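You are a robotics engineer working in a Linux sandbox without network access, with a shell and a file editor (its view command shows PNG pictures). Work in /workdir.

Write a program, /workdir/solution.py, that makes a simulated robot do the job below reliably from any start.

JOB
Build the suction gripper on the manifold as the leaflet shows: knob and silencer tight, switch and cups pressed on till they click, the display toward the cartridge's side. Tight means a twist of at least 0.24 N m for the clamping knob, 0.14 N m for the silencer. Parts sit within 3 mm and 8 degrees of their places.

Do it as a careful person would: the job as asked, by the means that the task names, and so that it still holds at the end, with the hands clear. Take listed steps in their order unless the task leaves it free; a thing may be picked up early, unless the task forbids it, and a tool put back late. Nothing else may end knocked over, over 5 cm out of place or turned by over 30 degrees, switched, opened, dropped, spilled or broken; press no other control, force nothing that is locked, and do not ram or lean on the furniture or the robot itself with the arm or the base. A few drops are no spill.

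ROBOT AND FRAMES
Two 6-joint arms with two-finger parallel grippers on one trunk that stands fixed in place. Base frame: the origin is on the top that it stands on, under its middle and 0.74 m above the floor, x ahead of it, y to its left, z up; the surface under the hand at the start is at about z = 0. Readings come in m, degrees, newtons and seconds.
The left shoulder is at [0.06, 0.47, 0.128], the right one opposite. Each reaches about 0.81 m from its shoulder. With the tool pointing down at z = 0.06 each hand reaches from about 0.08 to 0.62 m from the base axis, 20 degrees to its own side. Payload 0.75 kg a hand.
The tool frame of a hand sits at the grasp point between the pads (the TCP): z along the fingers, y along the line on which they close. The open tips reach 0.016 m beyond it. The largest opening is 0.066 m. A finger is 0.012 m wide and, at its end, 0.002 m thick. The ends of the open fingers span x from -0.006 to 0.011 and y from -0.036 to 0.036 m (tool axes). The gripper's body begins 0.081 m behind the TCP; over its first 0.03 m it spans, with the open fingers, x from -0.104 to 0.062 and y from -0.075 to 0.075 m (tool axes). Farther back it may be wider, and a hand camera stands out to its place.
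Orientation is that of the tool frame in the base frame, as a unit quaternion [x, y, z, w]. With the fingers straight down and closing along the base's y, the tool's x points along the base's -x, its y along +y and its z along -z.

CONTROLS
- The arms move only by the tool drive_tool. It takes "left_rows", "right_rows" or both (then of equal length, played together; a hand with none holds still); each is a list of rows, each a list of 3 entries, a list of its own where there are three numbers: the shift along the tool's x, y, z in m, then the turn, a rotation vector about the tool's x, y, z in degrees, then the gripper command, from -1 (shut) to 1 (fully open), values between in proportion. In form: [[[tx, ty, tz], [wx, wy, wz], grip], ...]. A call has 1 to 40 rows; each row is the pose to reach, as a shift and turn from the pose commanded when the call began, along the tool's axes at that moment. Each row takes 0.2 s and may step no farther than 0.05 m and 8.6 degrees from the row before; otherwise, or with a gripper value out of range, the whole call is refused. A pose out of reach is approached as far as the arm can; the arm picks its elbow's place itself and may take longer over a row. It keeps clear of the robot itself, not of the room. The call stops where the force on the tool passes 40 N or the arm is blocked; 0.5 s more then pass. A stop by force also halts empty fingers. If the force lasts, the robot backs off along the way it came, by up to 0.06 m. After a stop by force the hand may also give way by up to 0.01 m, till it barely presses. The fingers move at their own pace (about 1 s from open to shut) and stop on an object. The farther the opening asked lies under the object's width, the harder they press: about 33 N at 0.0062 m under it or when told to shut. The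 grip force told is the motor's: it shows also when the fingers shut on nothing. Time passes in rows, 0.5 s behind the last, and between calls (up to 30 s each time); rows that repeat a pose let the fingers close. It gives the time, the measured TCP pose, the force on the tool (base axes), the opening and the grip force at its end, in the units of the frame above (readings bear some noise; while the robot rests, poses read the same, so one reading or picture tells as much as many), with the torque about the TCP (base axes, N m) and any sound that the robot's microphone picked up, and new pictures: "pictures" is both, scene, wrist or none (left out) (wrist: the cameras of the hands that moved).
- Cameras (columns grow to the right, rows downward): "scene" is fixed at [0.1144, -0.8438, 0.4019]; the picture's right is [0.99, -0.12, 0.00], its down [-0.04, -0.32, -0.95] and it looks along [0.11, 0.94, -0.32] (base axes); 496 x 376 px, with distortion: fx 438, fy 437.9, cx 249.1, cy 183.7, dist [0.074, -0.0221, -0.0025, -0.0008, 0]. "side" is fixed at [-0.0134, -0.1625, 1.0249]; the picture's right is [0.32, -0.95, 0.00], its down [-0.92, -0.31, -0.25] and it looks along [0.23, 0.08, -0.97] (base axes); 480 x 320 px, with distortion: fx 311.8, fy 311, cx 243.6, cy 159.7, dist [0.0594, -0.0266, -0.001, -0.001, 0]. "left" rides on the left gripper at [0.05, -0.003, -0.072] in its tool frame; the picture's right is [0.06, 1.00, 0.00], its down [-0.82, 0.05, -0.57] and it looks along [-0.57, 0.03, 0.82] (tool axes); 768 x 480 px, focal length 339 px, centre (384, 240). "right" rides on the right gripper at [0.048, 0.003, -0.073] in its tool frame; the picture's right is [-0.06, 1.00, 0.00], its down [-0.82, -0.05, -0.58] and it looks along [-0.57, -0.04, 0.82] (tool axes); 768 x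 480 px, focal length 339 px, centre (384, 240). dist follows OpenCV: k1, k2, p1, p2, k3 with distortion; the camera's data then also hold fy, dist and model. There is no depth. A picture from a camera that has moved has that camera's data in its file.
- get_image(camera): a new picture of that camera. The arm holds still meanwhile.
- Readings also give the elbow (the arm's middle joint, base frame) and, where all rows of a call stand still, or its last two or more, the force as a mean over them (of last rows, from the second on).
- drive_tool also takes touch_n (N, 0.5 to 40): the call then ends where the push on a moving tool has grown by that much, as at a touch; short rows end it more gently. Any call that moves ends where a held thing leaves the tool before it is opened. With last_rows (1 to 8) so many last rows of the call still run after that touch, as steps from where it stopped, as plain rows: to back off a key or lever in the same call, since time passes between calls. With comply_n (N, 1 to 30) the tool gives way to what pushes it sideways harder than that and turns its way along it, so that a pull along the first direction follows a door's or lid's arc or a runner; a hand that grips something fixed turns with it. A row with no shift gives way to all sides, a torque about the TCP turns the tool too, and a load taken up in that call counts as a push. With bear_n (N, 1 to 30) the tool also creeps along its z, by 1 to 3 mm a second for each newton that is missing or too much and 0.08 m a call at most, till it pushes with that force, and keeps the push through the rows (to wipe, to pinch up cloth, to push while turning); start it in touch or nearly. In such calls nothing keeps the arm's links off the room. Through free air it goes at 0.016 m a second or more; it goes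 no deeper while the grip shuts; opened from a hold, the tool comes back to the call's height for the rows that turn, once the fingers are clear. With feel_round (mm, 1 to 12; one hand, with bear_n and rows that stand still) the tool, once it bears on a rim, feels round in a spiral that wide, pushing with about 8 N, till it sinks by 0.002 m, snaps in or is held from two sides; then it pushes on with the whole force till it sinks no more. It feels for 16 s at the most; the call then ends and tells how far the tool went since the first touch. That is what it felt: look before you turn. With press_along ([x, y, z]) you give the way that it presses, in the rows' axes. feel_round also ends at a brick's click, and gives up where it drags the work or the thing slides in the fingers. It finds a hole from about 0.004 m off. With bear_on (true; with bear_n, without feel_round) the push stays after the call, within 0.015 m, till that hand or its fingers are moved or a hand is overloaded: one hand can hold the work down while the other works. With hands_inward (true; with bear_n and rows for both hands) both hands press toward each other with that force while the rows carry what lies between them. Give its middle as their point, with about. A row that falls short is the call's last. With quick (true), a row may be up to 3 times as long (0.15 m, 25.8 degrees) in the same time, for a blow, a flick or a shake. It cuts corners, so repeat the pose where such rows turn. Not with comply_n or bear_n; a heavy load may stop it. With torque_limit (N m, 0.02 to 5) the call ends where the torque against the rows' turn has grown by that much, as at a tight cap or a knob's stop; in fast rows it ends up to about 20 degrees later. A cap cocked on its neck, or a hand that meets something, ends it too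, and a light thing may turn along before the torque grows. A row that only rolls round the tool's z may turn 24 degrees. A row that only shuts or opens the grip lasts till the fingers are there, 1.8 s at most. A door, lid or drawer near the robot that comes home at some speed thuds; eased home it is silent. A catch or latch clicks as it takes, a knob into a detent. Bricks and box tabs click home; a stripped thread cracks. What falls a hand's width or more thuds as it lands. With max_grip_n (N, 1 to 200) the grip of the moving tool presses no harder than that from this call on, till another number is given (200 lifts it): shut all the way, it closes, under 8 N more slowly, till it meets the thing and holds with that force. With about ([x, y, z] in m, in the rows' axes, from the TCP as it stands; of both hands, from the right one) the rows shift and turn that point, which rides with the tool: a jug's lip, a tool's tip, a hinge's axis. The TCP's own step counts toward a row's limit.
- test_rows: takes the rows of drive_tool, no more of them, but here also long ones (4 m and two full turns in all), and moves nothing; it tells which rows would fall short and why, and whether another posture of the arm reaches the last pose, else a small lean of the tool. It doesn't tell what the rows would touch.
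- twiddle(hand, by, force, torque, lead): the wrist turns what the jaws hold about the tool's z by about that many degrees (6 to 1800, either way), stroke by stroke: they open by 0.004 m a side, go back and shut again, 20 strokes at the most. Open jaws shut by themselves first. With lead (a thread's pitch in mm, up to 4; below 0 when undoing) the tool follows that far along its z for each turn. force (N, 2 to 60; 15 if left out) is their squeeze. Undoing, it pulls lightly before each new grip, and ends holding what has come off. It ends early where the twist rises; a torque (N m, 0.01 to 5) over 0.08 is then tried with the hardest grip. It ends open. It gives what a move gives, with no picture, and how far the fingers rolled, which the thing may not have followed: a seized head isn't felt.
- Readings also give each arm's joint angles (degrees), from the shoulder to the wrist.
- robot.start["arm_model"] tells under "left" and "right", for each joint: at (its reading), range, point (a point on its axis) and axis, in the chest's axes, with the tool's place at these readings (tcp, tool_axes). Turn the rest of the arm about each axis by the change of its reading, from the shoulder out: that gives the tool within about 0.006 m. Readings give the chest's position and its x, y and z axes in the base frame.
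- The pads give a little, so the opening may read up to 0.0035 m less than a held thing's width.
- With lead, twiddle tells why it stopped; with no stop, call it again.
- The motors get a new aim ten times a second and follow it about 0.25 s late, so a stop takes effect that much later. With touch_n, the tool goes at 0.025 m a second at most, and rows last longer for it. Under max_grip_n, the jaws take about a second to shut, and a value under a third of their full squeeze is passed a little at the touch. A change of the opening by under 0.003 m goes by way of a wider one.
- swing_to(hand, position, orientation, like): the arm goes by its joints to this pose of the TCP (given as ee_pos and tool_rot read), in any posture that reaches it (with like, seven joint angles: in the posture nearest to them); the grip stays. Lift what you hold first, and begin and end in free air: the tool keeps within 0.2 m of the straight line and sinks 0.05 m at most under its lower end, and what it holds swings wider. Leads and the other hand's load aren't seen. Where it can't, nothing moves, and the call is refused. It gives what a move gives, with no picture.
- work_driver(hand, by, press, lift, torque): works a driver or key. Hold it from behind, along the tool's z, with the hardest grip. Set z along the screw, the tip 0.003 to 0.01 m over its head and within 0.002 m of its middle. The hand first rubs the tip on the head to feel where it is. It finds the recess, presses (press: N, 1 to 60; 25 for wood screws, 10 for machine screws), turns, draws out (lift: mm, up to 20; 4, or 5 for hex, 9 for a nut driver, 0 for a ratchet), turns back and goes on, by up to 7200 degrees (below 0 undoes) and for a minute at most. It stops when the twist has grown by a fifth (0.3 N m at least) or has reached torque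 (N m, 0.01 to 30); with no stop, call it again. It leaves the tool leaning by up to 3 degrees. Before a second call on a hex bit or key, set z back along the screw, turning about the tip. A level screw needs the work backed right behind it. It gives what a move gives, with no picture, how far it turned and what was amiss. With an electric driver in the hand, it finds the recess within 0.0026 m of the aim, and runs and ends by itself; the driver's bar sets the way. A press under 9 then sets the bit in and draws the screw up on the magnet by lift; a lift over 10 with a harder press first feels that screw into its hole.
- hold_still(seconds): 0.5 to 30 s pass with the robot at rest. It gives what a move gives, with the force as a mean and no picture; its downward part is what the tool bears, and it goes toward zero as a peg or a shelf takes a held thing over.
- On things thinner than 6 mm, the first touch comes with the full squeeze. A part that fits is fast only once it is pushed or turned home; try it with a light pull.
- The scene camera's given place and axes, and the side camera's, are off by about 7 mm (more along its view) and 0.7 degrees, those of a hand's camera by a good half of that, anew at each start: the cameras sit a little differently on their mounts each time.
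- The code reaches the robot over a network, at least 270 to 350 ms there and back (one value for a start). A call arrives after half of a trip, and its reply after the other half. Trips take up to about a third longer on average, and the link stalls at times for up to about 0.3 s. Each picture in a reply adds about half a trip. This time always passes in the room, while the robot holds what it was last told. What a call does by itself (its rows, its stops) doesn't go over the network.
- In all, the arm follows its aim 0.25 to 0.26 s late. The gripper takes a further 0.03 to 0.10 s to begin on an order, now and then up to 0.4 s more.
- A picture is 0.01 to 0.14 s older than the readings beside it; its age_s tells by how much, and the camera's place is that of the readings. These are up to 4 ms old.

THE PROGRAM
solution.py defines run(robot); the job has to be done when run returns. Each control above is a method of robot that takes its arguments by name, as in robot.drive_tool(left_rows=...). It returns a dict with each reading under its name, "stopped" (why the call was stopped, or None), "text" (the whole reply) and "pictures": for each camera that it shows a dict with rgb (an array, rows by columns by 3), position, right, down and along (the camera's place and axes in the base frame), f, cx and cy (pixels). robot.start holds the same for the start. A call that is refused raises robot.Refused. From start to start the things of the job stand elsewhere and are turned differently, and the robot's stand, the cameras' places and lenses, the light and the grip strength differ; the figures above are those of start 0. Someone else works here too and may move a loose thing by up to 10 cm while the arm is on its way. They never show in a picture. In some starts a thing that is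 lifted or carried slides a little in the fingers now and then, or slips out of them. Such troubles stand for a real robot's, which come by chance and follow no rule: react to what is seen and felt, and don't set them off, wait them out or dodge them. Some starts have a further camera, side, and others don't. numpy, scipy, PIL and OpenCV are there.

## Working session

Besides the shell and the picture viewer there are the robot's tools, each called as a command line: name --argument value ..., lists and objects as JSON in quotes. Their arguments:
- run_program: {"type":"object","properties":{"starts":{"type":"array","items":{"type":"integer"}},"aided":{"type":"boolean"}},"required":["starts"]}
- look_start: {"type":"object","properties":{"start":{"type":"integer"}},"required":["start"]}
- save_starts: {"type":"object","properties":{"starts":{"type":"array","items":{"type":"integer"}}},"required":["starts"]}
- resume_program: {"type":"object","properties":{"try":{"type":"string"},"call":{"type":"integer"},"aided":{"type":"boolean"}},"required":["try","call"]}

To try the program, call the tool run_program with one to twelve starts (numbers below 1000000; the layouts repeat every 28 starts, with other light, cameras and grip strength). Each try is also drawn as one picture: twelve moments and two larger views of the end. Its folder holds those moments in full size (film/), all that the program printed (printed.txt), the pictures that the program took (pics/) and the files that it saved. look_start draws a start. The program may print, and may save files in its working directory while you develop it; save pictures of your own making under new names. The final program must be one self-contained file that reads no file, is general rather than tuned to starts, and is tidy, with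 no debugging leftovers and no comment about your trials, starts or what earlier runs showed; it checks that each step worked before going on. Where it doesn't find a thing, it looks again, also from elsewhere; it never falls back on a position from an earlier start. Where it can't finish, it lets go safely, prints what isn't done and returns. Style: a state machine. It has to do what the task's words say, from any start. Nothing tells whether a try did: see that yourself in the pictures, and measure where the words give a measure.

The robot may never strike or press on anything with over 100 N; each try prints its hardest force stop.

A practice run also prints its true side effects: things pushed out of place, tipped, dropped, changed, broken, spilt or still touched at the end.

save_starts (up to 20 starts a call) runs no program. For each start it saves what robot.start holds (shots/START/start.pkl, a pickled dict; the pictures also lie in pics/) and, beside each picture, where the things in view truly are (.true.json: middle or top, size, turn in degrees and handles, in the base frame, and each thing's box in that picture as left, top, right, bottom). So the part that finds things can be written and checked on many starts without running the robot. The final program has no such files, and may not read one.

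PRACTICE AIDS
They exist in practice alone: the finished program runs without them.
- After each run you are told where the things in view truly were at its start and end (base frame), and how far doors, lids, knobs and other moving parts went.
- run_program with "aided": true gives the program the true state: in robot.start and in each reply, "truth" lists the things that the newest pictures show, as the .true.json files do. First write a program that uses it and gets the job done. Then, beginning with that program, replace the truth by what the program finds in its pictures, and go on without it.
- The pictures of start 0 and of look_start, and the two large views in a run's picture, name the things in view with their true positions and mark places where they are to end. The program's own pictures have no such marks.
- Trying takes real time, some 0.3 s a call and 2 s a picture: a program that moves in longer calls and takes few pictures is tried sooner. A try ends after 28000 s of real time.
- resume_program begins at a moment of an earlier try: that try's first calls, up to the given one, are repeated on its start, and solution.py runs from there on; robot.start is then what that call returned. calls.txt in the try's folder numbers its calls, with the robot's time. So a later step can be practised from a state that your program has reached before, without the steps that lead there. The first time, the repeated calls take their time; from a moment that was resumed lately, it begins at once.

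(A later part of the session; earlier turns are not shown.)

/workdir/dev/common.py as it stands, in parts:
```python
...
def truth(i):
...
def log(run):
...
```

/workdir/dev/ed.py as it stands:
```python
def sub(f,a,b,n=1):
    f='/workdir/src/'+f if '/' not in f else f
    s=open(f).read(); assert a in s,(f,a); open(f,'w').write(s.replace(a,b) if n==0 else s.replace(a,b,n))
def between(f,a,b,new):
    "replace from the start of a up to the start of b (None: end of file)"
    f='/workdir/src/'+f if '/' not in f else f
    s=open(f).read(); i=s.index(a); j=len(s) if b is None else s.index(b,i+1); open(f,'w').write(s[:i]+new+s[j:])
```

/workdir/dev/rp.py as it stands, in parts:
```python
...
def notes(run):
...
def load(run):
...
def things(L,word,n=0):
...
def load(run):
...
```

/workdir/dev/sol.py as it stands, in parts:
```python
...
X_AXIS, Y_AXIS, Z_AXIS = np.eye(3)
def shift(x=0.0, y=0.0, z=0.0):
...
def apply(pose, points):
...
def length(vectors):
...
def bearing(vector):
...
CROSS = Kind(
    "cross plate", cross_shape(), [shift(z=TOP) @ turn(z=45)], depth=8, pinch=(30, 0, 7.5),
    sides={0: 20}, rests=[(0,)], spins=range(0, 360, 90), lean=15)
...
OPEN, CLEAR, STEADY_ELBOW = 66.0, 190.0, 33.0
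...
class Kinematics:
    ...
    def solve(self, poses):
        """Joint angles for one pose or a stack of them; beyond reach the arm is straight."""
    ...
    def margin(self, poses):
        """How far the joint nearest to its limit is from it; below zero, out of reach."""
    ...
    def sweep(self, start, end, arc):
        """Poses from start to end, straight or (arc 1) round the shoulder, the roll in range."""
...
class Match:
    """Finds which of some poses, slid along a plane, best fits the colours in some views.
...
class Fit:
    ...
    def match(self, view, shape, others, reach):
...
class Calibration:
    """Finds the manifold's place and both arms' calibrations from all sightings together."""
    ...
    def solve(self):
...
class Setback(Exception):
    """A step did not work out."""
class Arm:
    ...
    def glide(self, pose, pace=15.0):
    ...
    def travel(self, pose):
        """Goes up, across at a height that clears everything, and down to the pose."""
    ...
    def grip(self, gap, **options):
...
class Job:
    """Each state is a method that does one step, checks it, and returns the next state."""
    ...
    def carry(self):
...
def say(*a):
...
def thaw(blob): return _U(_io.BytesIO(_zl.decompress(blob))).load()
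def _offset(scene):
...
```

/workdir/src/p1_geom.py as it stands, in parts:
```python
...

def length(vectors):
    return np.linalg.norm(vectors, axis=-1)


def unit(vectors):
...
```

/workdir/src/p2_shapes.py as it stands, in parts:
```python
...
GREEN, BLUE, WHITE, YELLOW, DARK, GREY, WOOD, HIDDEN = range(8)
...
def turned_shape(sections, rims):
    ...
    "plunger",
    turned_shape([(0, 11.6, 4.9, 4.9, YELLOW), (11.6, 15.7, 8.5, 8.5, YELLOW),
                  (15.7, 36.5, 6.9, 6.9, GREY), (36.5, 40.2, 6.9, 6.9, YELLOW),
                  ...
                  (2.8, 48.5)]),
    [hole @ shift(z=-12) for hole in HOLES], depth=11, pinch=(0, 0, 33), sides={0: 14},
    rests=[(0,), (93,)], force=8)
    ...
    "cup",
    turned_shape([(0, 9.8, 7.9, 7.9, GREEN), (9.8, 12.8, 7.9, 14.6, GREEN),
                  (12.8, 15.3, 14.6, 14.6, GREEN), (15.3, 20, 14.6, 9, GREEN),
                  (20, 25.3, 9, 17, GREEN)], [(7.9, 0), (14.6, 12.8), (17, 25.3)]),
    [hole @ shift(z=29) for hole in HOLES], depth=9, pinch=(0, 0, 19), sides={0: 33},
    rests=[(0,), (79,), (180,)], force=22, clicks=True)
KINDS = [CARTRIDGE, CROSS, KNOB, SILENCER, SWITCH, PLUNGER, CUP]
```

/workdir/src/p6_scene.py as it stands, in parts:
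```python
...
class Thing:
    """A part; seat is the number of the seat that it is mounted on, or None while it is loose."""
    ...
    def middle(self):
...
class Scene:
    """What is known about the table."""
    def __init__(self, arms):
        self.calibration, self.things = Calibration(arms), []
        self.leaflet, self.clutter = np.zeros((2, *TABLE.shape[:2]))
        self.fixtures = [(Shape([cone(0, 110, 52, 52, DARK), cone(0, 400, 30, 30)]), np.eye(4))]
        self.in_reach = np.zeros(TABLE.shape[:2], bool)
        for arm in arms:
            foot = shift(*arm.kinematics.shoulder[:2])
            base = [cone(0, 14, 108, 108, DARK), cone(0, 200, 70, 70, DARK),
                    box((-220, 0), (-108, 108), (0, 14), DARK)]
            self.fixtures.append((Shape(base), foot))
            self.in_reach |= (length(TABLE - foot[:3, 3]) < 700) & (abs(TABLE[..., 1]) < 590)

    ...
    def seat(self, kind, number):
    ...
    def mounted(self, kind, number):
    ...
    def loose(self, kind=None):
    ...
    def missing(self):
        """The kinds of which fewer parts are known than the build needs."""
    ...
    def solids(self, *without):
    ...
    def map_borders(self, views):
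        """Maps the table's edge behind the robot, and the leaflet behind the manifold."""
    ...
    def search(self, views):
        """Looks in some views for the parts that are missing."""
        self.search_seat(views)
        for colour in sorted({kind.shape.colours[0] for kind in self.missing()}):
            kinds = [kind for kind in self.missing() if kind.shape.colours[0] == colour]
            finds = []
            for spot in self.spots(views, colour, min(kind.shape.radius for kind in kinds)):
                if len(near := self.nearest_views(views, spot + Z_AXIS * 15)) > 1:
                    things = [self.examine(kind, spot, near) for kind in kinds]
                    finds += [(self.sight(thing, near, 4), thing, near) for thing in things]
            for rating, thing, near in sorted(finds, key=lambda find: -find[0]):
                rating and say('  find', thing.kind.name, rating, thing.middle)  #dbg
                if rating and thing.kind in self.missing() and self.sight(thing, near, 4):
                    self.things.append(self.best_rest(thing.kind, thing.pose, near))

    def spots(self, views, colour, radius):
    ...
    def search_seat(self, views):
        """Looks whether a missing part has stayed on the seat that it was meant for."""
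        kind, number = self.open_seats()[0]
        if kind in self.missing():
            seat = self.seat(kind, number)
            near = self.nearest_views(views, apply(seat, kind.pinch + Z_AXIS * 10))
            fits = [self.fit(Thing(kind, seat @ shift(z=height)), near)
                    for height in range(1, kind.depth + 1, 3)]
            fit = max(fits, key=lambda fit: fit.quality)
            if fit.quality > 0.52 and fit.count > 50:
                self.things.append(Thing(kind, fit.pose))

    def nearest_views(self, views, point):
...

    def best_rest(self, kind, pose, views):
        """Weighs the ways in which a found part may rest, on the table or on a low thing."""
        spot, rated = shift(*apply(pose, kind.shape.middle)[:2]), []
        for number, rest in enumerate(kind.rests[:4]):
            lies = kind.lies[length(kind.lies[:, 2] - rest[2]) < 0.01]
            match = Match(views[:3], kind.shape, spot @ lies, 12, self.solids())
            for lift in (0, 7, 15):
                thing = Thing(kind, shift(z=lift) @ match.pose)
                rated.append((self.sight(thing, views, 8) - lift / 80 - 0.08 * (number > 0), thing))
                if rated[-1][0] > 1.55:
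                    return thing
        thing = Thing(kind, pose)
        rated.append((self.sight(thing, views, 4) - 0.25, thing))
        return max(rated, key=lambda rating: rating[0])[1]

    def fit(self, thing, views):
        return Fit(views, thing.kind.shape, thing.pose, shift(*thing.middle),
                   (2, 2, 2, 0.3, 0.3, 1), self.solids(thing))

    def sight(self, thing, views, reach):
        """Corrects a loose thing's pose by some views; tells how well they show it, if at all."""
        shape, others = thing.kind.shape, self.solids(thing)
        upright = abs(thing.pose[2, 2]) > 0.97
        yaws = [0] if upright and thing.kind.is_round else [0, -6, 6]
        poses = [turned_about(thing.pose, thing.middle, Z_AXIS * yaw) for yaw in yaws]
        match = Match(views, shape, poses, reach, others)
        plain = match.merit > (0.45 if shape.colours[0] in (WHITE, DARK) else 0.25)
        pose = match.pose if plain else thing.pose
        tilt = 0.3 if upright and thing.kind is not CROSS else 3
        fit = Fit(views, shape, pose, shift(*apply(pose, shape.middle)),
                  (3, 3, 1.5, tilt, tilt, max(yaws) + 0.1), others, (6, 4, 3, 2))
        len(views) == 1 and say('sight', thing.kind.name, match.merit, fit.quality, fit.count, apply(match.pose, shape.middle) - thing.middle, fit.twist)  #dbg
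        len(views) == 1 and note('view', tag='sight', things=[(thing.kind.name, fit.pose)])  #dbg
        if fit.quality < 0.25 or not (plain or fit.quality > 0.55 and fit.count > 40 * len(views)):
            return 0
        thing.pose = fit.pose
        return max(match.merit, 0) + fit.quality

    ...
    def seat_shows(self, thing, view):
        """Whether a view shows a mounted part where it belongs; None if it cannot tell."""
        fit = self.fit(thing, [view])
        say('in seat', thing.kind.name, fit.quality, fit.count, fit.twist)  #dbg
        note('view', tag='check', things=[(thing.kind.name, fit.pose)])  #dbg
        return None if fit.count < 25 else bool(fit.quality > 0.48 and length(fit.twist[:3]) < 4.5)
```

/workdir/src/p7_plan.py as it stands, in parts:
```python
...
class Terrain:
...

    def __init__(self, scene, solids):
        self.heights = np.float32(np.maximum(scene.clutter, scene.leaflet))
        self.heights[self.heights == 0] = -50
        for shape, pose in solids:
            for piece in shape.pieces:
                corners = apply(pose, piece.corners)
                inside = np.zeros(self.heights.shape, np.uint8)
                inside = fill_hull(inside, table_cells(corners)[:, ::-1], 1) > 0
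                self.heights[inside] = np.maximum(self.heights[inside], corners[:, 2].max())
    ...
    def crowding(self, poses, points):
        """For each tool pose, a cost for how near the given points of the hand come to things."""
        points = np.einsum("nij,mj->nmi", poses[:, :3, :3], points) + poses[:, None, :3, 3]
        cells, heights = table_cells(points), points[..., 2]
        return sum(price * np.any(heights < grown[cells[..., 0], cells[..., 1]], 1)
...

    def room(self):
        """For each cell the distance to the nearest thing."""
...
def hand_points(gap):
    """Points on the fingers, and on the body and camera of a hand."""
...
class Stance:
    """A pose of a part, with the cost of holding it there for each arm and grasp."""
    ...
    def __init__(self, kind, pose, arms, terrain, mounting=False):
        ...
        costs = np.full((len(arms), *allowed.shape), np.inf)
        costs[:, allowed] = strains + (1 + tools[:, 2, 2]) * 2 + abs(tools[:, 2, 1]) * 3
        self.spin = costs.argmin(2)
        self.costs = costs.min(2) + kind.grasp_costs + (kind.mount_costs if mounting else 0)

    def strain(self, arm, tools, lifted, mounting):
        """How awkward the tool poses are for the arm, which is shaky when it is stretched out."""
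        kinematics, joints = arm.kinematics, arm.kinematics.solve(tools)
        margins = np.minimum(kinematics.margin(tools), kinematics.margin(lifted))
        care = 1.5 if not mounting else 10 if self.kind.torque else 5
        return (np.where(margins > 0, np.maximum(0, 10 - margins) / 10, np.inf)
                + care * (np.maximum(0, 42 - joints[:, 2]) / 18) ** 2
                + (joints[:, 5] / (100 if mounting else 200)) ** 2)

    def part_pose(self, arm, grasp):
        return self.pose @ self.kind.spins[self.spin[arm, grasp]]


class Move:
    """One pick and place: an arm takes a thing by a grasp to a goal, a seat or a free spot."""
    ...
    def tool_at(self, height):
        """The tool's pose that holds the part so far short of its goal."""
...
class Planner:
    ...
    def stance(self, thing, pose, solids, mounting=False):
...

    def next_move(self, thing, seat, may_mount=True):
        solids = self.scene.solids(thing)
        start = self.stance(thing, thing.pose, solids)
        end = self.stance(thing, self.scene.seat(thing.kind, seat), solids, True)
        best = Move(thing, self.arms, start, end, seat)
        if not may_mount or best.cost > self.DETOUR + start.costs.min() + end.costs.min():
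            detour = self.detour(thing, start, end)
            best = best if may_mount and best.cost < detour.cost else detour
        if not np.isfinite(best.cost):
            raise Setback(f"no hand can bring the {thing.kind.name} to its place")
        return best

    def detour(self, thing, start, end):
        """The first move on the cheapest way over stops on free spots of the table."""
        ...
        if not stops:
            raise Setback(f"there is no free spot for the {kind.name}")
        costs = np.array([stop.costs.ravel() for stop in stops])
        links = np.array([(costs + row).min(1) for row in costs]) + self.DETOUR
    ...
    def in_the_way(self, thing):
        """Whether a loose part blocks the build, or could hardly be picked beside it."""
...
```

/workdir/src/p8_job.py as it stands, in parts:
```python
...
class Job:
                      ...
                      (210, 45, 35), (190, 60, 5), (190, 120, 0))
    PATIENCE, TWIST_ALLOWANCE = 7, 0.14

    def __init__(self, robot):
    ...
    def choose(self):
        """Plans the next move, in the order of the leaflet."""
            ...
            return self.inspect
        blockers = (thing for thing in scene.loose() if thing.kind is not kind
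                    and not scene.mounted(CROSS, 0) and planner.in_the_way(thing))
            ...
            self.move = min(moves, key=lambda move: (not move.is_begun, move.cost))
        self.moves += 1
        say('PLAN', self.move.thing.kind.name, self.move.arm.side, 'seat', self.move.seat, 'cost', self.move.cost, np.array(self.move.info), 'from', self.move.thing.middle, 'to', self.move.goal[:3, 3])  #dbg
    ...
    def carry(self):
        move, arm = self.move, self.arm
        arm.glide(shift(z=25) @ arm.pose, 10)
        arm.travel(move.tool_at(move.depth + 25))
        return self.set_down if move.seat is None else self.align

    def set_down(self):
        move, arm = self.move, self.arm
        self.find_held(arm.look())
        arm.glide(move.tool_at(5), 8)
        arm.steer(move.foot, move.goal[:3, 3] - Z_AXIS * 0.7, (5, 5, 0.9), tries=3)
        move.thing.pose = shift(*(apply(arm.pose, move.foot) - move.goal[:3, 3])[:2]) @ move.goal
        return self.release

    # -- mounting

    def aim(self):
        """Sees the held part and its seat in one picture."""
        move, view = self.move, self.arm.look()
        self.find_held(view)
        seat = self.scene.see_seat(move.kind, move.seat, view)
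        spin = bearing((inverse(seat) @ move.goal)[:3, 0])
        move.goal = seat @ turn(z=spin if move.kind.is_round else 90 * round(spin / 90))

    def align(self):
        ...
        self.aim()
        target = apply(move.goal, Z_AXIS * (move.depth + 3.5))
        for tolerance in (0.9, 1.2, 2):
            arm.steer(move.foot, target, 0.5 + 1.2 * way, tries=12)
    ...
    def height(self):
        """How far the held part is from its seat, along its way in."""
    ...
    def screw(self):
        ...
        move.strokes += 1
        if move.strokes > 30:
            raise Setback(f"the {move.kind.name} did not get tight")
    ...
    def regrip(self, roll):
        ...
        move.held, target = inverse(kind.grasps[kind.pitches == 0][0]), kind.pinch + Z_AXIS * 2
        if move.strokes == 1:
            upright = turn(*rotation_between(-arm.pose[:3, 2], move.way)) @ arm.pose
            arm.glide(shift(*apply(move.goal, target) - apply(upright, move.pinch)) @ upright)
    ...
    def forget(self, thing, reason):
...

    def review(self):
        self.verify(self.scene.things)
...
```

```bash
cd /workdir && awk -F'[][ ]' '$2>=255 && $2<=458' runs/017_start69/dbg.txt | grep -v STATE | cut -c1-130 | sed 's/ \[[-0-9. ]*\]$//' | awk 'NR<=45 || NR>150' | head -110; cd dev; python3 - <<'E'
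from rp import *
L=log('/workdir/runs/017_start69')
for n in (460,839): print(things(L,'knob',n))
for n in range(452,476): print(n,L[n][3]['left_joint angles'],np.round(np.array(L[n][3]['left_ee_pos'])*1000,1),L[n][3]['left_wrist_force'])
E
```

```text
[255 508s]   roll -59.23 -105.0 [422.4    0.02  94.04] T 0.01 F [ 2.5 -3.1  1.4] 49.6
[255 508s]   steer [-3.16  1.53  1.95]
[256 510s]   steer [-1.24 -0.32  2.12]
[257 511s]   steer [-0.07  0.47  1.82]
[258 512s]   regrip 32.6 5.61
[260 514s] YAW
[261 516s]   roll 2.5 -103.9 [421.08   0.92  94.41] T 0.07 F [-2.1  3.8  0.4] 32.6
[262 517s]   roll 2.5 -101.1 [421.07   0.91  94.42] T 0.06 F [0.8 1.2 0.2] 32.6
[263 518s]   roll 2.5 -98.8 [421.07   0.9   94.44] T 0.09 F [-1.8  2.1  0.3] 32.6
[264 519s]   roll 2.5 -96.2 [421.07   0.81  94.33] T 0.09 F [-2.1  3.   0.3] 32.6
[265 520s]   roll 2.5 -93.6 [421.17   0.8   94.34] T 0.06 F [-3.   2.4 -0.9] 32.6
[266 521s]   roll 2.5 -91.1 [421.17   0.8   94.24] T 0.07 F [-3.5  5.3  0.4] 32.6
[267 522s]   roll 2.5 -88.8 [421.17   0.71  94.24] T 0.07 F [-3.4  3.8  1. ] 32.6
[268 523s]   roll 2.5 -86.1 [421.18   0.71  94.24] T 0.06 F [-1.9  3.8  0.4] 32.6
[269 524s]   roll 2.5 -83.8 [421.28   0.61  94.23] T 0.09 F [-2.   2.9  0.4] 32.6
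[270 526s]   roll 2.5 -81.2 [421.27   0.51  94.23] T 0.03 F [-0.7  0.7  0.4] 32.6
[271 526s]   roll 2.5 -78.7 [421.28   0.41  94.13] T 0.1 F [ 4.4 -7.5  2.6] 32.6
[272 528s]   roll 2.5 -76.2 [421.28   0.51  94.13] T 0.06 F [ 4.7 -7.4  3.3] 32.3
[273 529s]   roll 2.5 -73.6 [421.28   0.51  94.13] T 0.0 F [ 4.3 -6.6  3. ] 32.3
[274 530s]   roll 2.5 -71.2 [421.17   0.62  94.13] T 0.09 F [ 3.9 -4.1 -0.5] 32.3
[275 531s]   roll 2.5 -68.4 [421.17   0.52  94.03] T 0.08 F [ 3.8 -4.1 -0.5] 32.3
[276 532s]   roll 2.5 -66.2 [421.17   0.52  94.03] T 0.06 F [ 3.1 -4.5 -0.4] 32.3
[277 533s]   roll 2.5 -63.7 [421.17   0.52  94.03] T 0.06 F [ 3.7 -4.5 -0.1] 32.3
[278 534s]   roll 2.5 -61.0 [421.18   0.42  94.02] T 0.07 F [ 2.5 -4.6 -1. ] 32.3
[280 541s]   roll 100 38.0 [420.67   0.31  91.83] T 0.09 F [ 3.9 -4.3  2.7] 31.3
[282 545s]   roll -179.0 -139.9 [421.15   1.8   90.53] T 0.01 F [-3.5  4.  -2.1] 50.3
[282 545s]   steer [-1.85 -0.39  5.47]
[283 546s]   steer [-1.22  0.77 -5.64]
[284 547s]   steer [-0.74  0.02  2.54]
[285 548s]   steer [-0.31  0.22  3.91]
[286 549s]   steer [ 0.64 -0.91  2.85]
[287 550s]   steer [-0.26  0.17 -4.22]
[288 551s]   steer [ 0.09 -0.1   2.4 ]
[289 552s]   regrip 33.0 4.96
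[291 560s]   roll 100 -41.5 [422.79  -0.58  94.86] T 0.08 F [  8.8 -11.5   5.3] 32.6
[293 563s]   roll -99.7 -139.9 [421.68   4.18  86.83] T -0.03 F [ 5.7 -8.2  2.9] 50.0
[293 563s]   steer [-2.28 -2.88  9.19]
[294 564s]   steer [ 0.3  -0.48  5.28]
[295 565s]   steer [-0.17  0.01 -3.42]
[296 566s]   steer [ 0.09  0.05 -7.94]
[297 567s]   steer [ 0.75  0.32 -4.63]
[298 568s]   steer [0.56 0.28 0.12]
[299 570s]   regrip 32.6 4.86
[301 576s]   roll 100 -41.4 [422.37  -0.09  92.77] T 0.12 F [0.3 0.3 1.1] 32.0
[303 580s]   roll -99.8 -140.2 [421.02   2.68  87.62] T -0.01 F [ 3.9 -6.3 -0.2] 49.6
[417 759s]   roll 2.5 -89.3 [427.5    0.39  99.24] T 0.07 F [ 6.6 -9.   4.9] 34.0
[418 760s]   roll 2.5 -87.2 [428.65  -1.09  99.77] T 0.13 F [ 4.9 -6.1 -5.6] 34.0
[419 761s]   roll 2.5 -84.5 [428.85  -1.29  99.65] T 0.14 F [  9.2 -11.9   2.9] 34.0
[420 762s]   roll 2.5 -81.8 [427.6    0.4   99.32] T 0.12 F [ 6.1 -8.6  3.7] 34.0
[421 763s]   roll 2.5 -79.3 [427.58   0.49  99.33] T 0.1 F [ 5.6 -6.1 -0.4] 34.0
[422 764s]   roll 2.5 -77.1 [429.68  -2.69 104.29] T 0.13 F [ 6.6 -9.3 -3.1] 34.0
[423 765s]   roll 2.5 -74.1 [425.52   2.58  90.61] T 0.08 F [ 4.2 -7.1  0.8] 34.0
[424 767s]   roll 2.5 -71.9 [428.22  -0.79  99.24] T 0.13 F [ 3.3 -4.8 -6.6] 34.0
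[425 768s]   roll 2.5 -69.7 [428.33  -1.08  99.03] T 0.18 F [  7.4 -10.9  -4.1] 34.0
[426 769s]   roll 2.5 -66.8 [428.86  -1.98  99.39] T 0.11 F [ 5.9 -6.8 -6.6] 34.0
[427 770s]   roll 2.5 -64.1 [426.79   0.5   94.11] T 0.08 F [ 7.  -8.8  1.2] 34.0
[428 771s]   roll 2.5 -62.1 [429.49  -3.17  99.63] T 0.14 F [ 6.5 -9.8 -7.2] 34.0
[430 778s]   roll 100 36.9 [423.22  -7.64  98.29] T 0.1 F [ 2.4 -4.9  5.6] 34.0
[432 782s]   roll -177.9 -140.2 [428.19  -2.48  91.54] T -0.02 F [ 2.  -2.7 -1. ] 50.0
[432 782s]   steer [-8.83  3.88  4.47]
[433 783s]   steer [-4.71  1.51  0.54]
[434 784s]   steer [-0.51 -1.39 -8.16]
[435 785s]   steer [0.37 2.09 7.52]
[436 786s]   steer [ -0.44  -0.19 -17.59]
[437 787s]   steer [ -2.11   1.32 -27.88]
[438 788s]   steer [ -4.06   4.42 -23.09]
[439 789s]   steer [ -8.04   9.99 -23.26]
[440 790s]   steer [ -7.46   9.44 -18.18]
[441 792s]   steer [ -5.     7.74 -14.37]
[443 794s]   regrip 34.3 3.86
[445 798s]    >> drive_tool stopped in row 4 (left hand): the torque grew by the amount asked; the commanded pose is now the measu
[445 798s]   roll 280 -119.8 [424.67  -0.1   87.71] T -0.12 F [-1.6  3.1 -0.6] 34.3
[447 800s]   roll 14.79 -106.2 [423.77  -2.19  88.18] T -0.04 F [ 2.4 -2.7  1.2] 50.3
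[447 800s]   steer [-4.29  3.5   7.84]
[448 801s]   steer [-2.22  0.61 -1.72]
[449 802s]   steer [-0.21 -2.62 -6.14]
[450 803s]   steer [-1.05 -3.12  1.06]
[451 804s]   steer [-1.59 -2.01  2.58]
[452 806s]   steer [0.97 6.21 5.48]
[453 807s]   steer [ -5.71   7.23 -20.66]
[454 808s]   steer [ -2.53   3.09 -11.98]
[455 809s]   steer [ 0.99 -1.   -4.4 ]
[456 810s]   steer [-3.53  1.17 -8.78]
[458 813s]   regrip 35.0 5.52
[{'name': 'clamping knob', 'centre': [0.43, 0.0, 0.084], 'size': [0.036, 0.036, 0.028], 'yaw': 91.0, 'tilt': 0, 'foot_top_z': [0.07, 0.098]}]
[{'name': 'clamping knob', 'centre': [0.43, 0.0, 0.084], 'size': [0.036, 0.036, 0.028], 'yaw': 76.0, 'tilt': 0, 'foot_top_z': [0.07, 0.098]}]
452 [54.0, 62.2, 0.0, 13.4, -1.8, 97.9, 105.9] [421.4 -17.   91.3] [0.3, -0.7, -2.2]
453 [53.6, 58.0, 0.0, 16.9, -1.8, 94.9, 106.0] [427.8 -17.6 118.1] [0.4, -2.0, 0.3]
454 [53.6, 59.7, 0.0, 15.0, -1.7, 97.4, 106.0] [424.9 -13.7 109. ] [-2.0, 2.4, 0.0]
455 [53.5, 61.6, 0.0, 12.8, -1.7, 99.9, 105.8] [421.6  -9.8 101. ] [3.9, -4.5, 4.1]
456 [53.4, 59.9, 0.0, 15.3, -1.7, 97.4, 106.0] [426.  -11.8 105.7] [2.3, -2.9, -0.1]
457 [53.5, 60.6, 0.0, 14.1, -1.9, 97.9, 105.9] [425.5 -12.9 105. ] [1.4, -2.7, -1.8]
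458 [53.4, 60.5, 0.0, 13.4, -1.8, 97.3, 105.8] [428.2 -15.1 109.6] [4.4, -5.1, 0.6]
459 [53.4, 61.0, 0.0, 12.5, -1.8, 98.1, 106.1] [427.8 -14.4 108.7] [-3.2, 4.7, 1.3]
460 [53.4, 60.8, 0.0, 12.8, -1.8, 97.9, 106.2] [427.8 -14.4 108.9] [-2.3, 4.5, 1.1]
461 [53.4, 58.9, 0.0, 15.0, -1.8, 96.0, 105.0] [429.4 -16.5 118.9] [-0.8, 2.1, 2.1]
462 [53.4, 58.1, 0.0, 18.2, -1.8, 95.1, 103.0] [427.4 -13.5 109. ] [-1.6, 2.3, 0.3]
463 [53.4, 58.2, 0.0, 18.2, -1.8, 95.1, 100.6] [427.4 -13.6 109.1] [-0.6, -0.2, -1.2]
464 [53.4, 58.2, 0.0, 18.2, -1.8, 95.0, 98.5] [427.5 -13.7 109.1] [-0.5, -0.3, -0.4]
465 [53.4, 60.2, 0.0, 15.1, -1.7, 96.9, 96.1] [427.1 -13.8 103.7] [-5.0, 5.5, -4.7]
466 [53.4, 57.6, 0.0, 19.5, -1.8, 94.6, 93.2] [426.6 -13.4 108.4] [-2.4, 1.4, 3.5]
467 [53.5, 59.7, 0.0, 14.9, -1.7, 96.5, 91.1] [427.5 -15.6 109.8] [-2.6, 1.8, 0.7]
468 [53.4, 58.6, 0.0, 16.6, -1.8, 95.4, 89.0] [428.1 -16.2 112.8] [0.5, -2.7, 3.0]
469 [53.5, 58.2, 0.0, 18.2, -1.7, 95.0, 86.6] [426.8 -14.7 109. ] [-0.4, -1.7, 2.3]
470 [53.5, 58.9, 0.0, 16.6, -1.7, 95.6, 84.5] [427.2 -15.8 109.8] [-4.1, 3.2, -0.8]
471 [53.5, 58.8, 0.0, 16.8, -1.7, 95.5, 82.5] [427.2 -15.8 109.8] [-3.2, 1.0, 0.4]
472 [53.5, 57.9, 0.0, 18.6, -1.7, 94.8, 82.3] [426.6 -14.7 109.3] [-4.3, 7.5, -1.9]
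473 [53.5, 58.3, 0.0, 18.6, -1.7, 93.8, 83.4] [428.5 -17.6 106.1] [4.3, -6.2, 0.1]
474 [53.5, 51.6, 0.0, 32.8, -1.8, 85.8, 84.0] [425.2 -12.5 100.6] [0.9, -1.0, 0.6]
475 [53.5, 51.7, 0.0, 33.2, -1.8, 85.8, 84.0] [424.3 -11.2  97.5] [-0.7, -0.2, 1.4]
```

```bash
cd /workdir/dev; python3 - <<'E'
from rp import *
for r in ('017_start69','017_start76','015_start59','015_start61','017_start68','017_start73'):
    run='/workdir/runs/'+r; N=notes(run); D={n:kw for n,k,kw in N if k=='drive'}
    out=[]
    for l in open(run+'/dbg.txt'):
        m=re.match(r'\[(\d+) \d+s\]   regrip ([\d.]+) ([\d.]+)',l)
        if m and float(m[2])>28: d=D[int(m[1])]; out.append('%s:e%.0f/t%.0f/z%.0f'%(m[1],d['joints'][2],float(m[3]),d['pose'][2,3]))
    print(r,' '.join(out))
E
```

```text
017_start69 251:e33/t6/z95 258:e32/t6/z95 289:e31/t5/z96 299:e30/t5/z94 305:e29/t5/z98 312:e28/t5/z95 319:e27/t5/z100 327:e27/t5/z107 335:e27/t4/z99 346:e27/t4/z97 353:e25/t4/z93 366:e21/t4/z97 398:e21/t3/z90 408:e20/t4/z99 443:e18/t4/z95 458:e13/t6/z108
017_start76 257:e34/t6/z97 266:e34/t6/z96 271:e35/t6/z95 281:e35/t7/z95 310:e36/t7/z92 338:e37/t7/z94 367:e38/t8/z96 394:e36/t7/z98 421:e37/t7/z98 427:e38/t8/z97 432:e38/t8/z98 439:e38/t8/z97 447:e38/t8/z98 452:e38/t8/z96 458:e39/t8/z92 470:e38/t8/z96
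015_start59 236:e33/t7/z95 243:e31/t6/z97 249:e30/t6/z101 258:e28/t5/z97 270:e26/t5/z98 285:e26/t6/z103 293:e25/t4/z94 302:e25/t5/z99 317:e27/t4/z87 326:e26/t5/z90 357:e26/t5/z91 367:e23/t4/z98 382:e27/t6/z100 392:e26/t5/z99
015_start61 219:e34/t7/z97 226:e33/t7/z97 237:e33/t8/z99 243:e34/t7/z95 252:e35/t8/z95 259:e34/t7/z99 268:e34/t7/z95 278:e33/t8/z101 284:e32/t7/z96 290:e32/t7/z99 297:e31/t7/z96 304:e32/t7/z93 318:e33/t7/z98 326:e33/t7/z98 337:e34/t8/z96 342:e35/t8/z95
017_start68 238:e37/t0/z96 248:e37/t0/z94 255:e37/t0/z96 260:e36/t0/z99 269:e36/t1/z96 276:e36/t1/z96
017_start73 232:e33/t1/z95 237:e34/t1/z91 243:e33/t1/z93 251:e32/t1/z98 257:e33/t1/z96 262:e33/t1/z96
```

```bash
cd /workdir
cd dev && python3 - <<'E'
from ed import *
between('p2_shapes.py','    turned_shape([(0, 11.6, 4.9','    [hole @ shift(z=-12)','''    turned_shape([(0, 11.8, 5, 5, YELLOW), (11.8, 15.9, 8.5, 8.5, YELLOW),
                  (15.9, 36.3, 6.8, 6.8, GREY), (36.3, 40.6, 6.8, 6.8, YELLOW),
                  (40.6, 47.2, 4.1, 4.1, YELLOW), (47.2, 48.5, 4.1, 2.8, YELLOW)],
                 [(5, 0.7), (8.5, 11.8), (8.5, 15.9), (6.8, 36.3), (6.8, 40.6), (4.1, 47.2),
                  (2.8, 48.5)]),
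''')
between('p2_shapes.py','    turned_shape([(0, 9.8, 7.9','    [hole @ shift(z=29)','''    turned_shape([(0, 10.4, 8.15, 8.15, GREEN), (10.4, 13, 8.15, 14.8, GREEN),
                  (13, 14.9, 14.8, 14.8, GREEN), (14.9, 19.3, 14.8, 10.4, GREEN),
                  (19.3, 25.3, 10.4, 17.1, GREEN)], [(8.15, 0), (14.8, 13), (17.1, 25.3)]),
''')
f='p6_scene.py'
sub(f,"self.calibration, self.things = Calibration(arms), []","self.calibration, self.things, self.failures = Calibration(arms), [], []")
sub(f,'''        self.search_seat(views)
        for colour''','''        for colour''')
sub(f,'''                if rating and thing.kind in self.missing() and self.sight(thing, near, 4):
                    self.things.append(self.best_rest(thing.kind, thing.pose, near))
''','''                is_new = all(length(thing.middle - known.middle) > 12 for known in self.things)
                if is_new and thing.kind in self.missing() and self.sight(thing, near, 4):
                    self.things.append(self.best_rest(thing.kind, thing.pose, near))
        self.search_seat(views)
''')
sub(f,'''finds += [(self.sight(thing, near, 4), thing, near) for thing in things]
            for rating, thing, near in sorted(finds, key=lambda find: -find[0]):
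                rating and say('  find', thing.kind.name, rating, thing.middle)  #dbg''','''finds += [(rating, thing, near) for thing in things
                              if (rating := self.sight(thing, near, 4))]
            for _, thing, near in sorted(finds, key=lambda find: -find[0]):
                say('  find', thing.kind.name, _, thing.middle)  #dbg''')
between(f,"    def best_rest","    def fit(",'''    def best_rest(self, kind, pose, views):
        """Weighs the ways in which a found part may rest, on the table or on a low thing."""
        thing = Thing(kind, pose)
        spot, rated = shift(*thing.middle[:2]), [(self.sight(thing, views, 4) - 0.25, thing)]
        for number, rest in enumerate(kind.rests[:4]):
            lies = kind.lies[length(kind.lies[:, 2] - rest[2]) < 0.01]
            end_for_end = lies[:, :2, 2] @ pose[:2, 2] < -1e-6
            for group in filter(len, (lies[~end_for_end], lies[end_for_end])):
                match = Match(views[:3], kind.shape, spot @ group, 32, self.solids())
                for lift in (0, 7, 15):
                    thing = Thing(kind, shift(z=lift) @ match.pose)
                    rating = self.sight(thing, views, 8) - lift / 80 - 0.08 * (number > 0)
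                    if rating > 1.55:
                        return thing
                    rated.append((rating, thing))
        return max(rated, key=lambda pair: pair[0])[1]

''')
sub(f,'''        if fit.quality < 0.25 or not (plain or fit.quality > 0.55 and fit.count > 40 * len(views)):
            return 0
''','''        sharp = fit.quality > 0.55 and fit.count > 40 * len(views)
        if not (sharp or plain and fit.quality > (0.4 if len(views) == 1 else 0.25)):
            return 0
''')
E
cat > sb.py <<'E'
# search benchmark on recorded surveys: sb.py GLOB [part n]
from rp import *
import sys,time
runs=sorted(glob.glob('/workdir/runs/'+sys.argv[1]))
if len(sys.argv)>2: runs=runs[int(sys.argv[2])::int(sys.argv[3])]
for run in runs:
    L,arms,V,M=load(run); n0=[n for n,k,kw in notes(run) if k=='cal'][0]; V=[v for v in V if v.n<=n0]
    sc=Scene(list(arms.values())); sc.calibration.place=np.r_[M[:2,3],bearing(M[:3,0])]; sc.map_borders(V)
    t=time.time(); sc.search(V); off=S._offset(sc); out=[]
    for k in KINDS:
        T=[np.array(t['centre'])*1000 for t in things(L,k.name,0)]
        T+=[c for v in V for t in things(L,k.name,v.n) for c in [np.array(t['centre'])*1000]]
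        for th in sc.loose(k):
            e=min((apply(off,th.middle)-c for c in T),key=length); near=sc.nearest_views(V,th.middle+Z_AXIS*45)
            if length(e)>4.5: out.append('%s%s'%(k.name,e.round()))
    print(run[-11:],'%.0fs'%(time.time()-t),'missing',[k.name for k in sc.missing()],out,flush=True)
E
python3 build.py; export OMP_NUM_THREADS=1 OPENBLAS_NUM_THREADS=1; (timeout 570 python3 sb.py '01[57]_*' 0 2 > /tmp/a.txt 2>&1 &); timeout 570 python3 sb.py '01[57]_*' 1 2 > /tmp/b.txt 2>&1; sleep 8; sort /tmp/a.txt /tmp/b.txt
```

```text
1982 lines
015_start56 35s missing [] []
015_start57 29s missing [] []
015_start58 36s missing [] []
015_start59 36s missing [] ['cartridge[ 5.  1. -2.]', 'silencer[5. 0. 1.]']
015_start60 28s missing [] []
015_start61 29s missing [] []
015_start62 27s missing [] []
015_start63 28s missing [] []
015_start64 28s missing [] []
015_start65 30s missing [] []
015_start66 34s missing [] []
015_start67 28s missing [] []
017_start68 33s missing [] []
017_start69 33s missing [] []
017_start70 28s missing [] []
017_start71 32s missing [] []
017_start72 31s missing [] []
017_start73 35s missing [] []
017_start74 37s missing [] ['cup[ 6. -2.  1.]']
017_start75 32s missing [] []
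017_start76 29s missing [] []
017_start77 29s missing [] []
017_start78 27s missing [] []
017_start79 29s missing [] []
```

```bash
cd /workdir/dev && python3 - <<'E'
from ed import *
f='p6_scene.py'
sub(f,'''            if fit.quality > 0.52 and fit.count > 50:
''','''            say('seat search', kind.name, fit.quality, fit.count, near and Match(near, kind.shape, [fit.pose], 2).merit)  #dbg
            if (fit.quality > 0.48 and fit.count > 50
                    and Match(near, kind.shape, [fit.pose], 2).merit > 0):
''')
f='p7_plan.py'
sub(f,'''    def __init__(self, scene, solids):
        self.heights''','''    def __init__(self, scene, solids):
        self.failures = scene.failures
        self.heights''')
sub(f,'''    def room(self):''','''    def bad_luck(self, poses):
        """For each tool pose, a cost for the setbacks that were met in much the same pose."""
        return sum(6.0 * (length(poses[:, :3, 3] - failure[:3, 3]) < 30)
                   * (np.sum(poses[:, :3, :3] * failure[:3, :3], (1, 2)) > 2.8)
                   for failure in self.failures)

    def room(self):''')
sub(f,'''        costs[:, allowed] = strains + (1 + tools[:, 2, 2]) * 2 + abs(tools[:, 2, 1]) * 3
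''','''        costs[:, allowed] = (strains + terrain.bad_luck(tools) + (1 + tools[:, 2, 2]) * 2
                             + abs(tools[:, 2, 1]) * 3)
''')
between(f,'    def strain(','    def part_pose','''    def strain(self, arm, tools, lifted, mounting):
        """How awkward tool poses are for an arm: near a limit, stretched out or folded tight."""
        kinematics, joints = arm.kinematics, arm.kinematics.solve(tools)
        margins = np.minimum(kinematics.margin(tools), kinematics.margin(lifted))
        body = apply_each(tools, hand_points(OPEN)[1][::5]) - kinematics.shoulder
        care = 1.5 if not mounting else 10 if self.kind.torque else 5
        return (np.where(margins > 0, np.maximum(0, 10 - margins) / 10, np.inf)
                + care * (np.maximum(0, 42 - joints[:, 2]) / 18) ** 2
                + (np.maximum(0, 125 - length(body[..., :2]).min(1)) / 15) ** 2
                + (joints[:, 5] / (100 if mounting else 200)) ** 2)

''')
sub(f,'''        points = np.einsum("nij,mj->nmi", poses[:, :3, :3], points) + poses[:, None, :3, 3]
''','''        points = apply_each(poses, points)
''')
sub('p1_geom.py','''def length(vectors):''','''def apply_each(poses, points):
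    return points @ poses[:, :3, :3].transpose(0, 2, 1) + poses[:, None, :3, 3]


def length(vectors):''')
between(f,'    def next_move(','    def detour(','''    def next_move(self, thing, seat, may_mount=True):
        """The cheapest move, or None if no hand can do any."""
        solids = self.scene.solids(thing)
        start = self.stance(thing, thing.pose, solids)
        end = self.stance(thing, self.scene.seat(thing.kind, seat), solids, True)
        moves = [Move(thing, self.arms, start, end, seat)] if may_mount else []
        if not any(move.cost < self.DETOUR + start.costs.min() + end.costs.min() for move in moves):
            moves.append(self.detour(thing, start, end))
        return min((move for move in moves if move and np.isfinite(move.cost)),
                   key=lambda move: move.cost, default=None)

''')
sub(f,'''            raise Setback(f"there is no free spot for the {kind.name}")
''','''            return None
''')
f='p8_job.py'
between(f,'        blockers = (thing','        self.moves += 1','''        clearings = (planner.next_move(thing, 0, may_mount=False) for thing in scene.loose()
                     if thing.kind is not kind and not scene.mounted(CROSS, 0)
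                     and planner.in_the_way(thing))
        moves = (planner.next_move(thing, number) for thing in scene.loose(kind))
        self.move = next(filter(None, clearings), None) or min(
            filter(None, moves), key=lambda move: (not move.is_begun, move.cost), default=None)
        if not self.move:
            self.forget(scene.loose(kind)[0], "lies where no hand can take it")
''')
sub(f,'''        target = apply(move.goal, Z_AXIS * (move.depth + 3.5))
''','''        least_sure = unit(np.cross(arm.pose[:3, 1], move.way))
        target = apply(move.goal, Z_AXIS * (move.depth + 3.5)) + least_sure * self.DITHER[move.tries]
''')
sub(f,"PATIENCE, TWIST_ALLOWANCE = 7, 0.14","PATIENCE, TWIST_ALLOWANCE, DITHER = 7, 0.14, (0, 0, -1.4, 1.4)")
sub(f,"if move.strokes > 30:","if move.strokes > 45:")
sub(f,"        if move.strokes == 1:\n","        if move.strokes == 1 or arm.joints[2] < STEADY_ELBOW - 3:\n")
sub(f,'''                return self.release
        return self.screw
''','''                return self.release
            if len(twists) > 8 and np.mean(twists[-6:]) < 0.11:
                break
        return self.screw
''')
between(f,'        move, arm = self.move, self.arm\n        if move and move.holding and arm.opening > 4','    def review','''        move, arm = self.move, self.arm
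        arm.grip(arm.gap)
        if move and move.holding and arm.opening > 4 and not move.strokes and move.tries < 6:
            move.tries += 1
            if length(apply(arm.pose, move.foot) - move.goal[:3, 3]) < move.depth + 20:
                arm.glide(shift(*move.way * (move.depth + 15 - self.height())) @ arm.pose, 8)
            if move.tries == len(self.DITHER):
                self.scene.failures.append(move.tool_at(0))
            if move.tries >= len(self.DITHER):
                move.goal, move.seat = move.origin, None
            return self.carry
        if move and move.holding:
            move.thing.pose, move.holding, self.lost = arm.pose @ move.held, False, move.thing
            self.scene.things.remove(move.thing)
        elif move and move.thing in self.scene.loose():
            self.scene.failures.append(move.grasp_pose)
        arm.grip(max(arm.opening, move.width + Stance.PLAY if move else OPEN))
        arm.travel(shift(z=max(0, CLEAR - arm.pose[2, 3])) @ arm.pose)
        arm.gap = OPEN
        return self.look_near if self.lost else self.choose

''')
E
python3 build.py; cat > t43.py <<'E'
# replan from checkpoints: t43.py RUN CALL...
from rp import *
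import sys,time
for a in sys.argv[1:]:
    r,n=a.split(':'); run=glob.glob('/workdir/runs/'+r)[0]
    st=[kw for m,k,kw in notes(run) if k=='state' and m<=int(n) and kw['name']=='choose'][-1]; job=thaw(st['job']); job.scene.failures=getattr(job.scene,'failures',[])
    S.say=lambda *a: a[0] in ('PLAN',) and print(*a)
    for k in range(2):
        t=time.time(); job.choose(); m=job.move; b=apply(m.grasp_pose,hand_points(OPEN)[1])-m.arm.kinematics.shoulder
        print('   body',length(b[:,:2]).min().round(),m.arm.kinematics.solve(m.grasp_pose).round(),round(time.time()-t,1)); job.scene.failures.append(m.grasp_pose)
E
python3 t43.py 017_start78:337 017_start76:134
```

```text
2006 lines
PLAN switch left seat 0 cost 8.46243861369909 [-37.5  135.     1.93   6.53] from [188.43 474.61  21.59] to [327.38 153.14  49.  ]
   body 110.0 [-15.   1. 140.   8.  76.   9.] 0.1
PLAN switch left seat 0 cost 14.462438613699089 [-37.5  135.     7.93   6.53] from [188.43 474.61  21.59] to [327.38 153.14  49.  ]
   body 110.0 [-15.   1. 140.   8.  76.   9.] 0.1
PLAN cartridge left seat None cost 11.14573825676966 [-112.5    19.      1.66    0.99] from [186.2  319.5    8.64] to [216.97  32.85   8.02]
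   body 119.0 [ 61.  -0. 140. -16.  63. -28.] 1.7
PLAN cartridge left seat None cost 11.676870569449747 [120.    81.     2.24   0.91] from [186.2  319.5    8.64] to [ 134.97 -103.15    8.02]
   body 103.0 [ 64.   4. 137. -18.  69. 156.] 1.8
```

```bash
cd /workdir/dev && python3 - <<'E'
from common import *
P=[[t['centre'][:2] for t in truth(i) if 'cross' in t['name']] for i in range(28)]
open('x_drop.py','w').write('''
_CROSS=%r
def _hook(robot, layouts):
    c=[t['centre'][:2] for t in robot.start.get('truth') or [] if 'cross' in t['name']]
    if not c or not any(_CROSS[i] and np.allclose(c[0],_CROSS[i][0],atol=0.004) for i in layouts): return
    rng=np.random.default_rng(int(abs(robot.start['left_ee_pos'][0])*1e4)); carry,seen=Job.carry,set()
    def dropping(self):
        move,arm=self.move,self.arm
        if move.kind in seen or move.seat is None: return carry(self)
        seen.add(move.kind); mode=rng.choice(['lift','mid','end'])
        arm.glide(shift(z=25)@arm.pose,10)
        if mode=='mid':
            way=arm.kinematics.sweep(arm.pose,move.tool_at(move.depth+25),1); p=way[len(way)//2]; arm.travel(shift(z=CLEAR-p[2,3])@p)
        if mode=='end': arm.travel(move.tool_at(move.depth+20))
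        arm.grip(OPEN); arm.grip(0); say('TESTDROP',move.kind.name,mode,arm.pose[:3,3])
        raise Setback('practice drop')
    dropping.__name__='carry'; Job.carry=dropping
def run(robot):
    _hook(robot, LAYOUTS); Job(robot).run()
LAYOUTS=[0,1,2,4]
''' % P)
E
python3 build.py x_drop.py
```

```text
2028 lines
```

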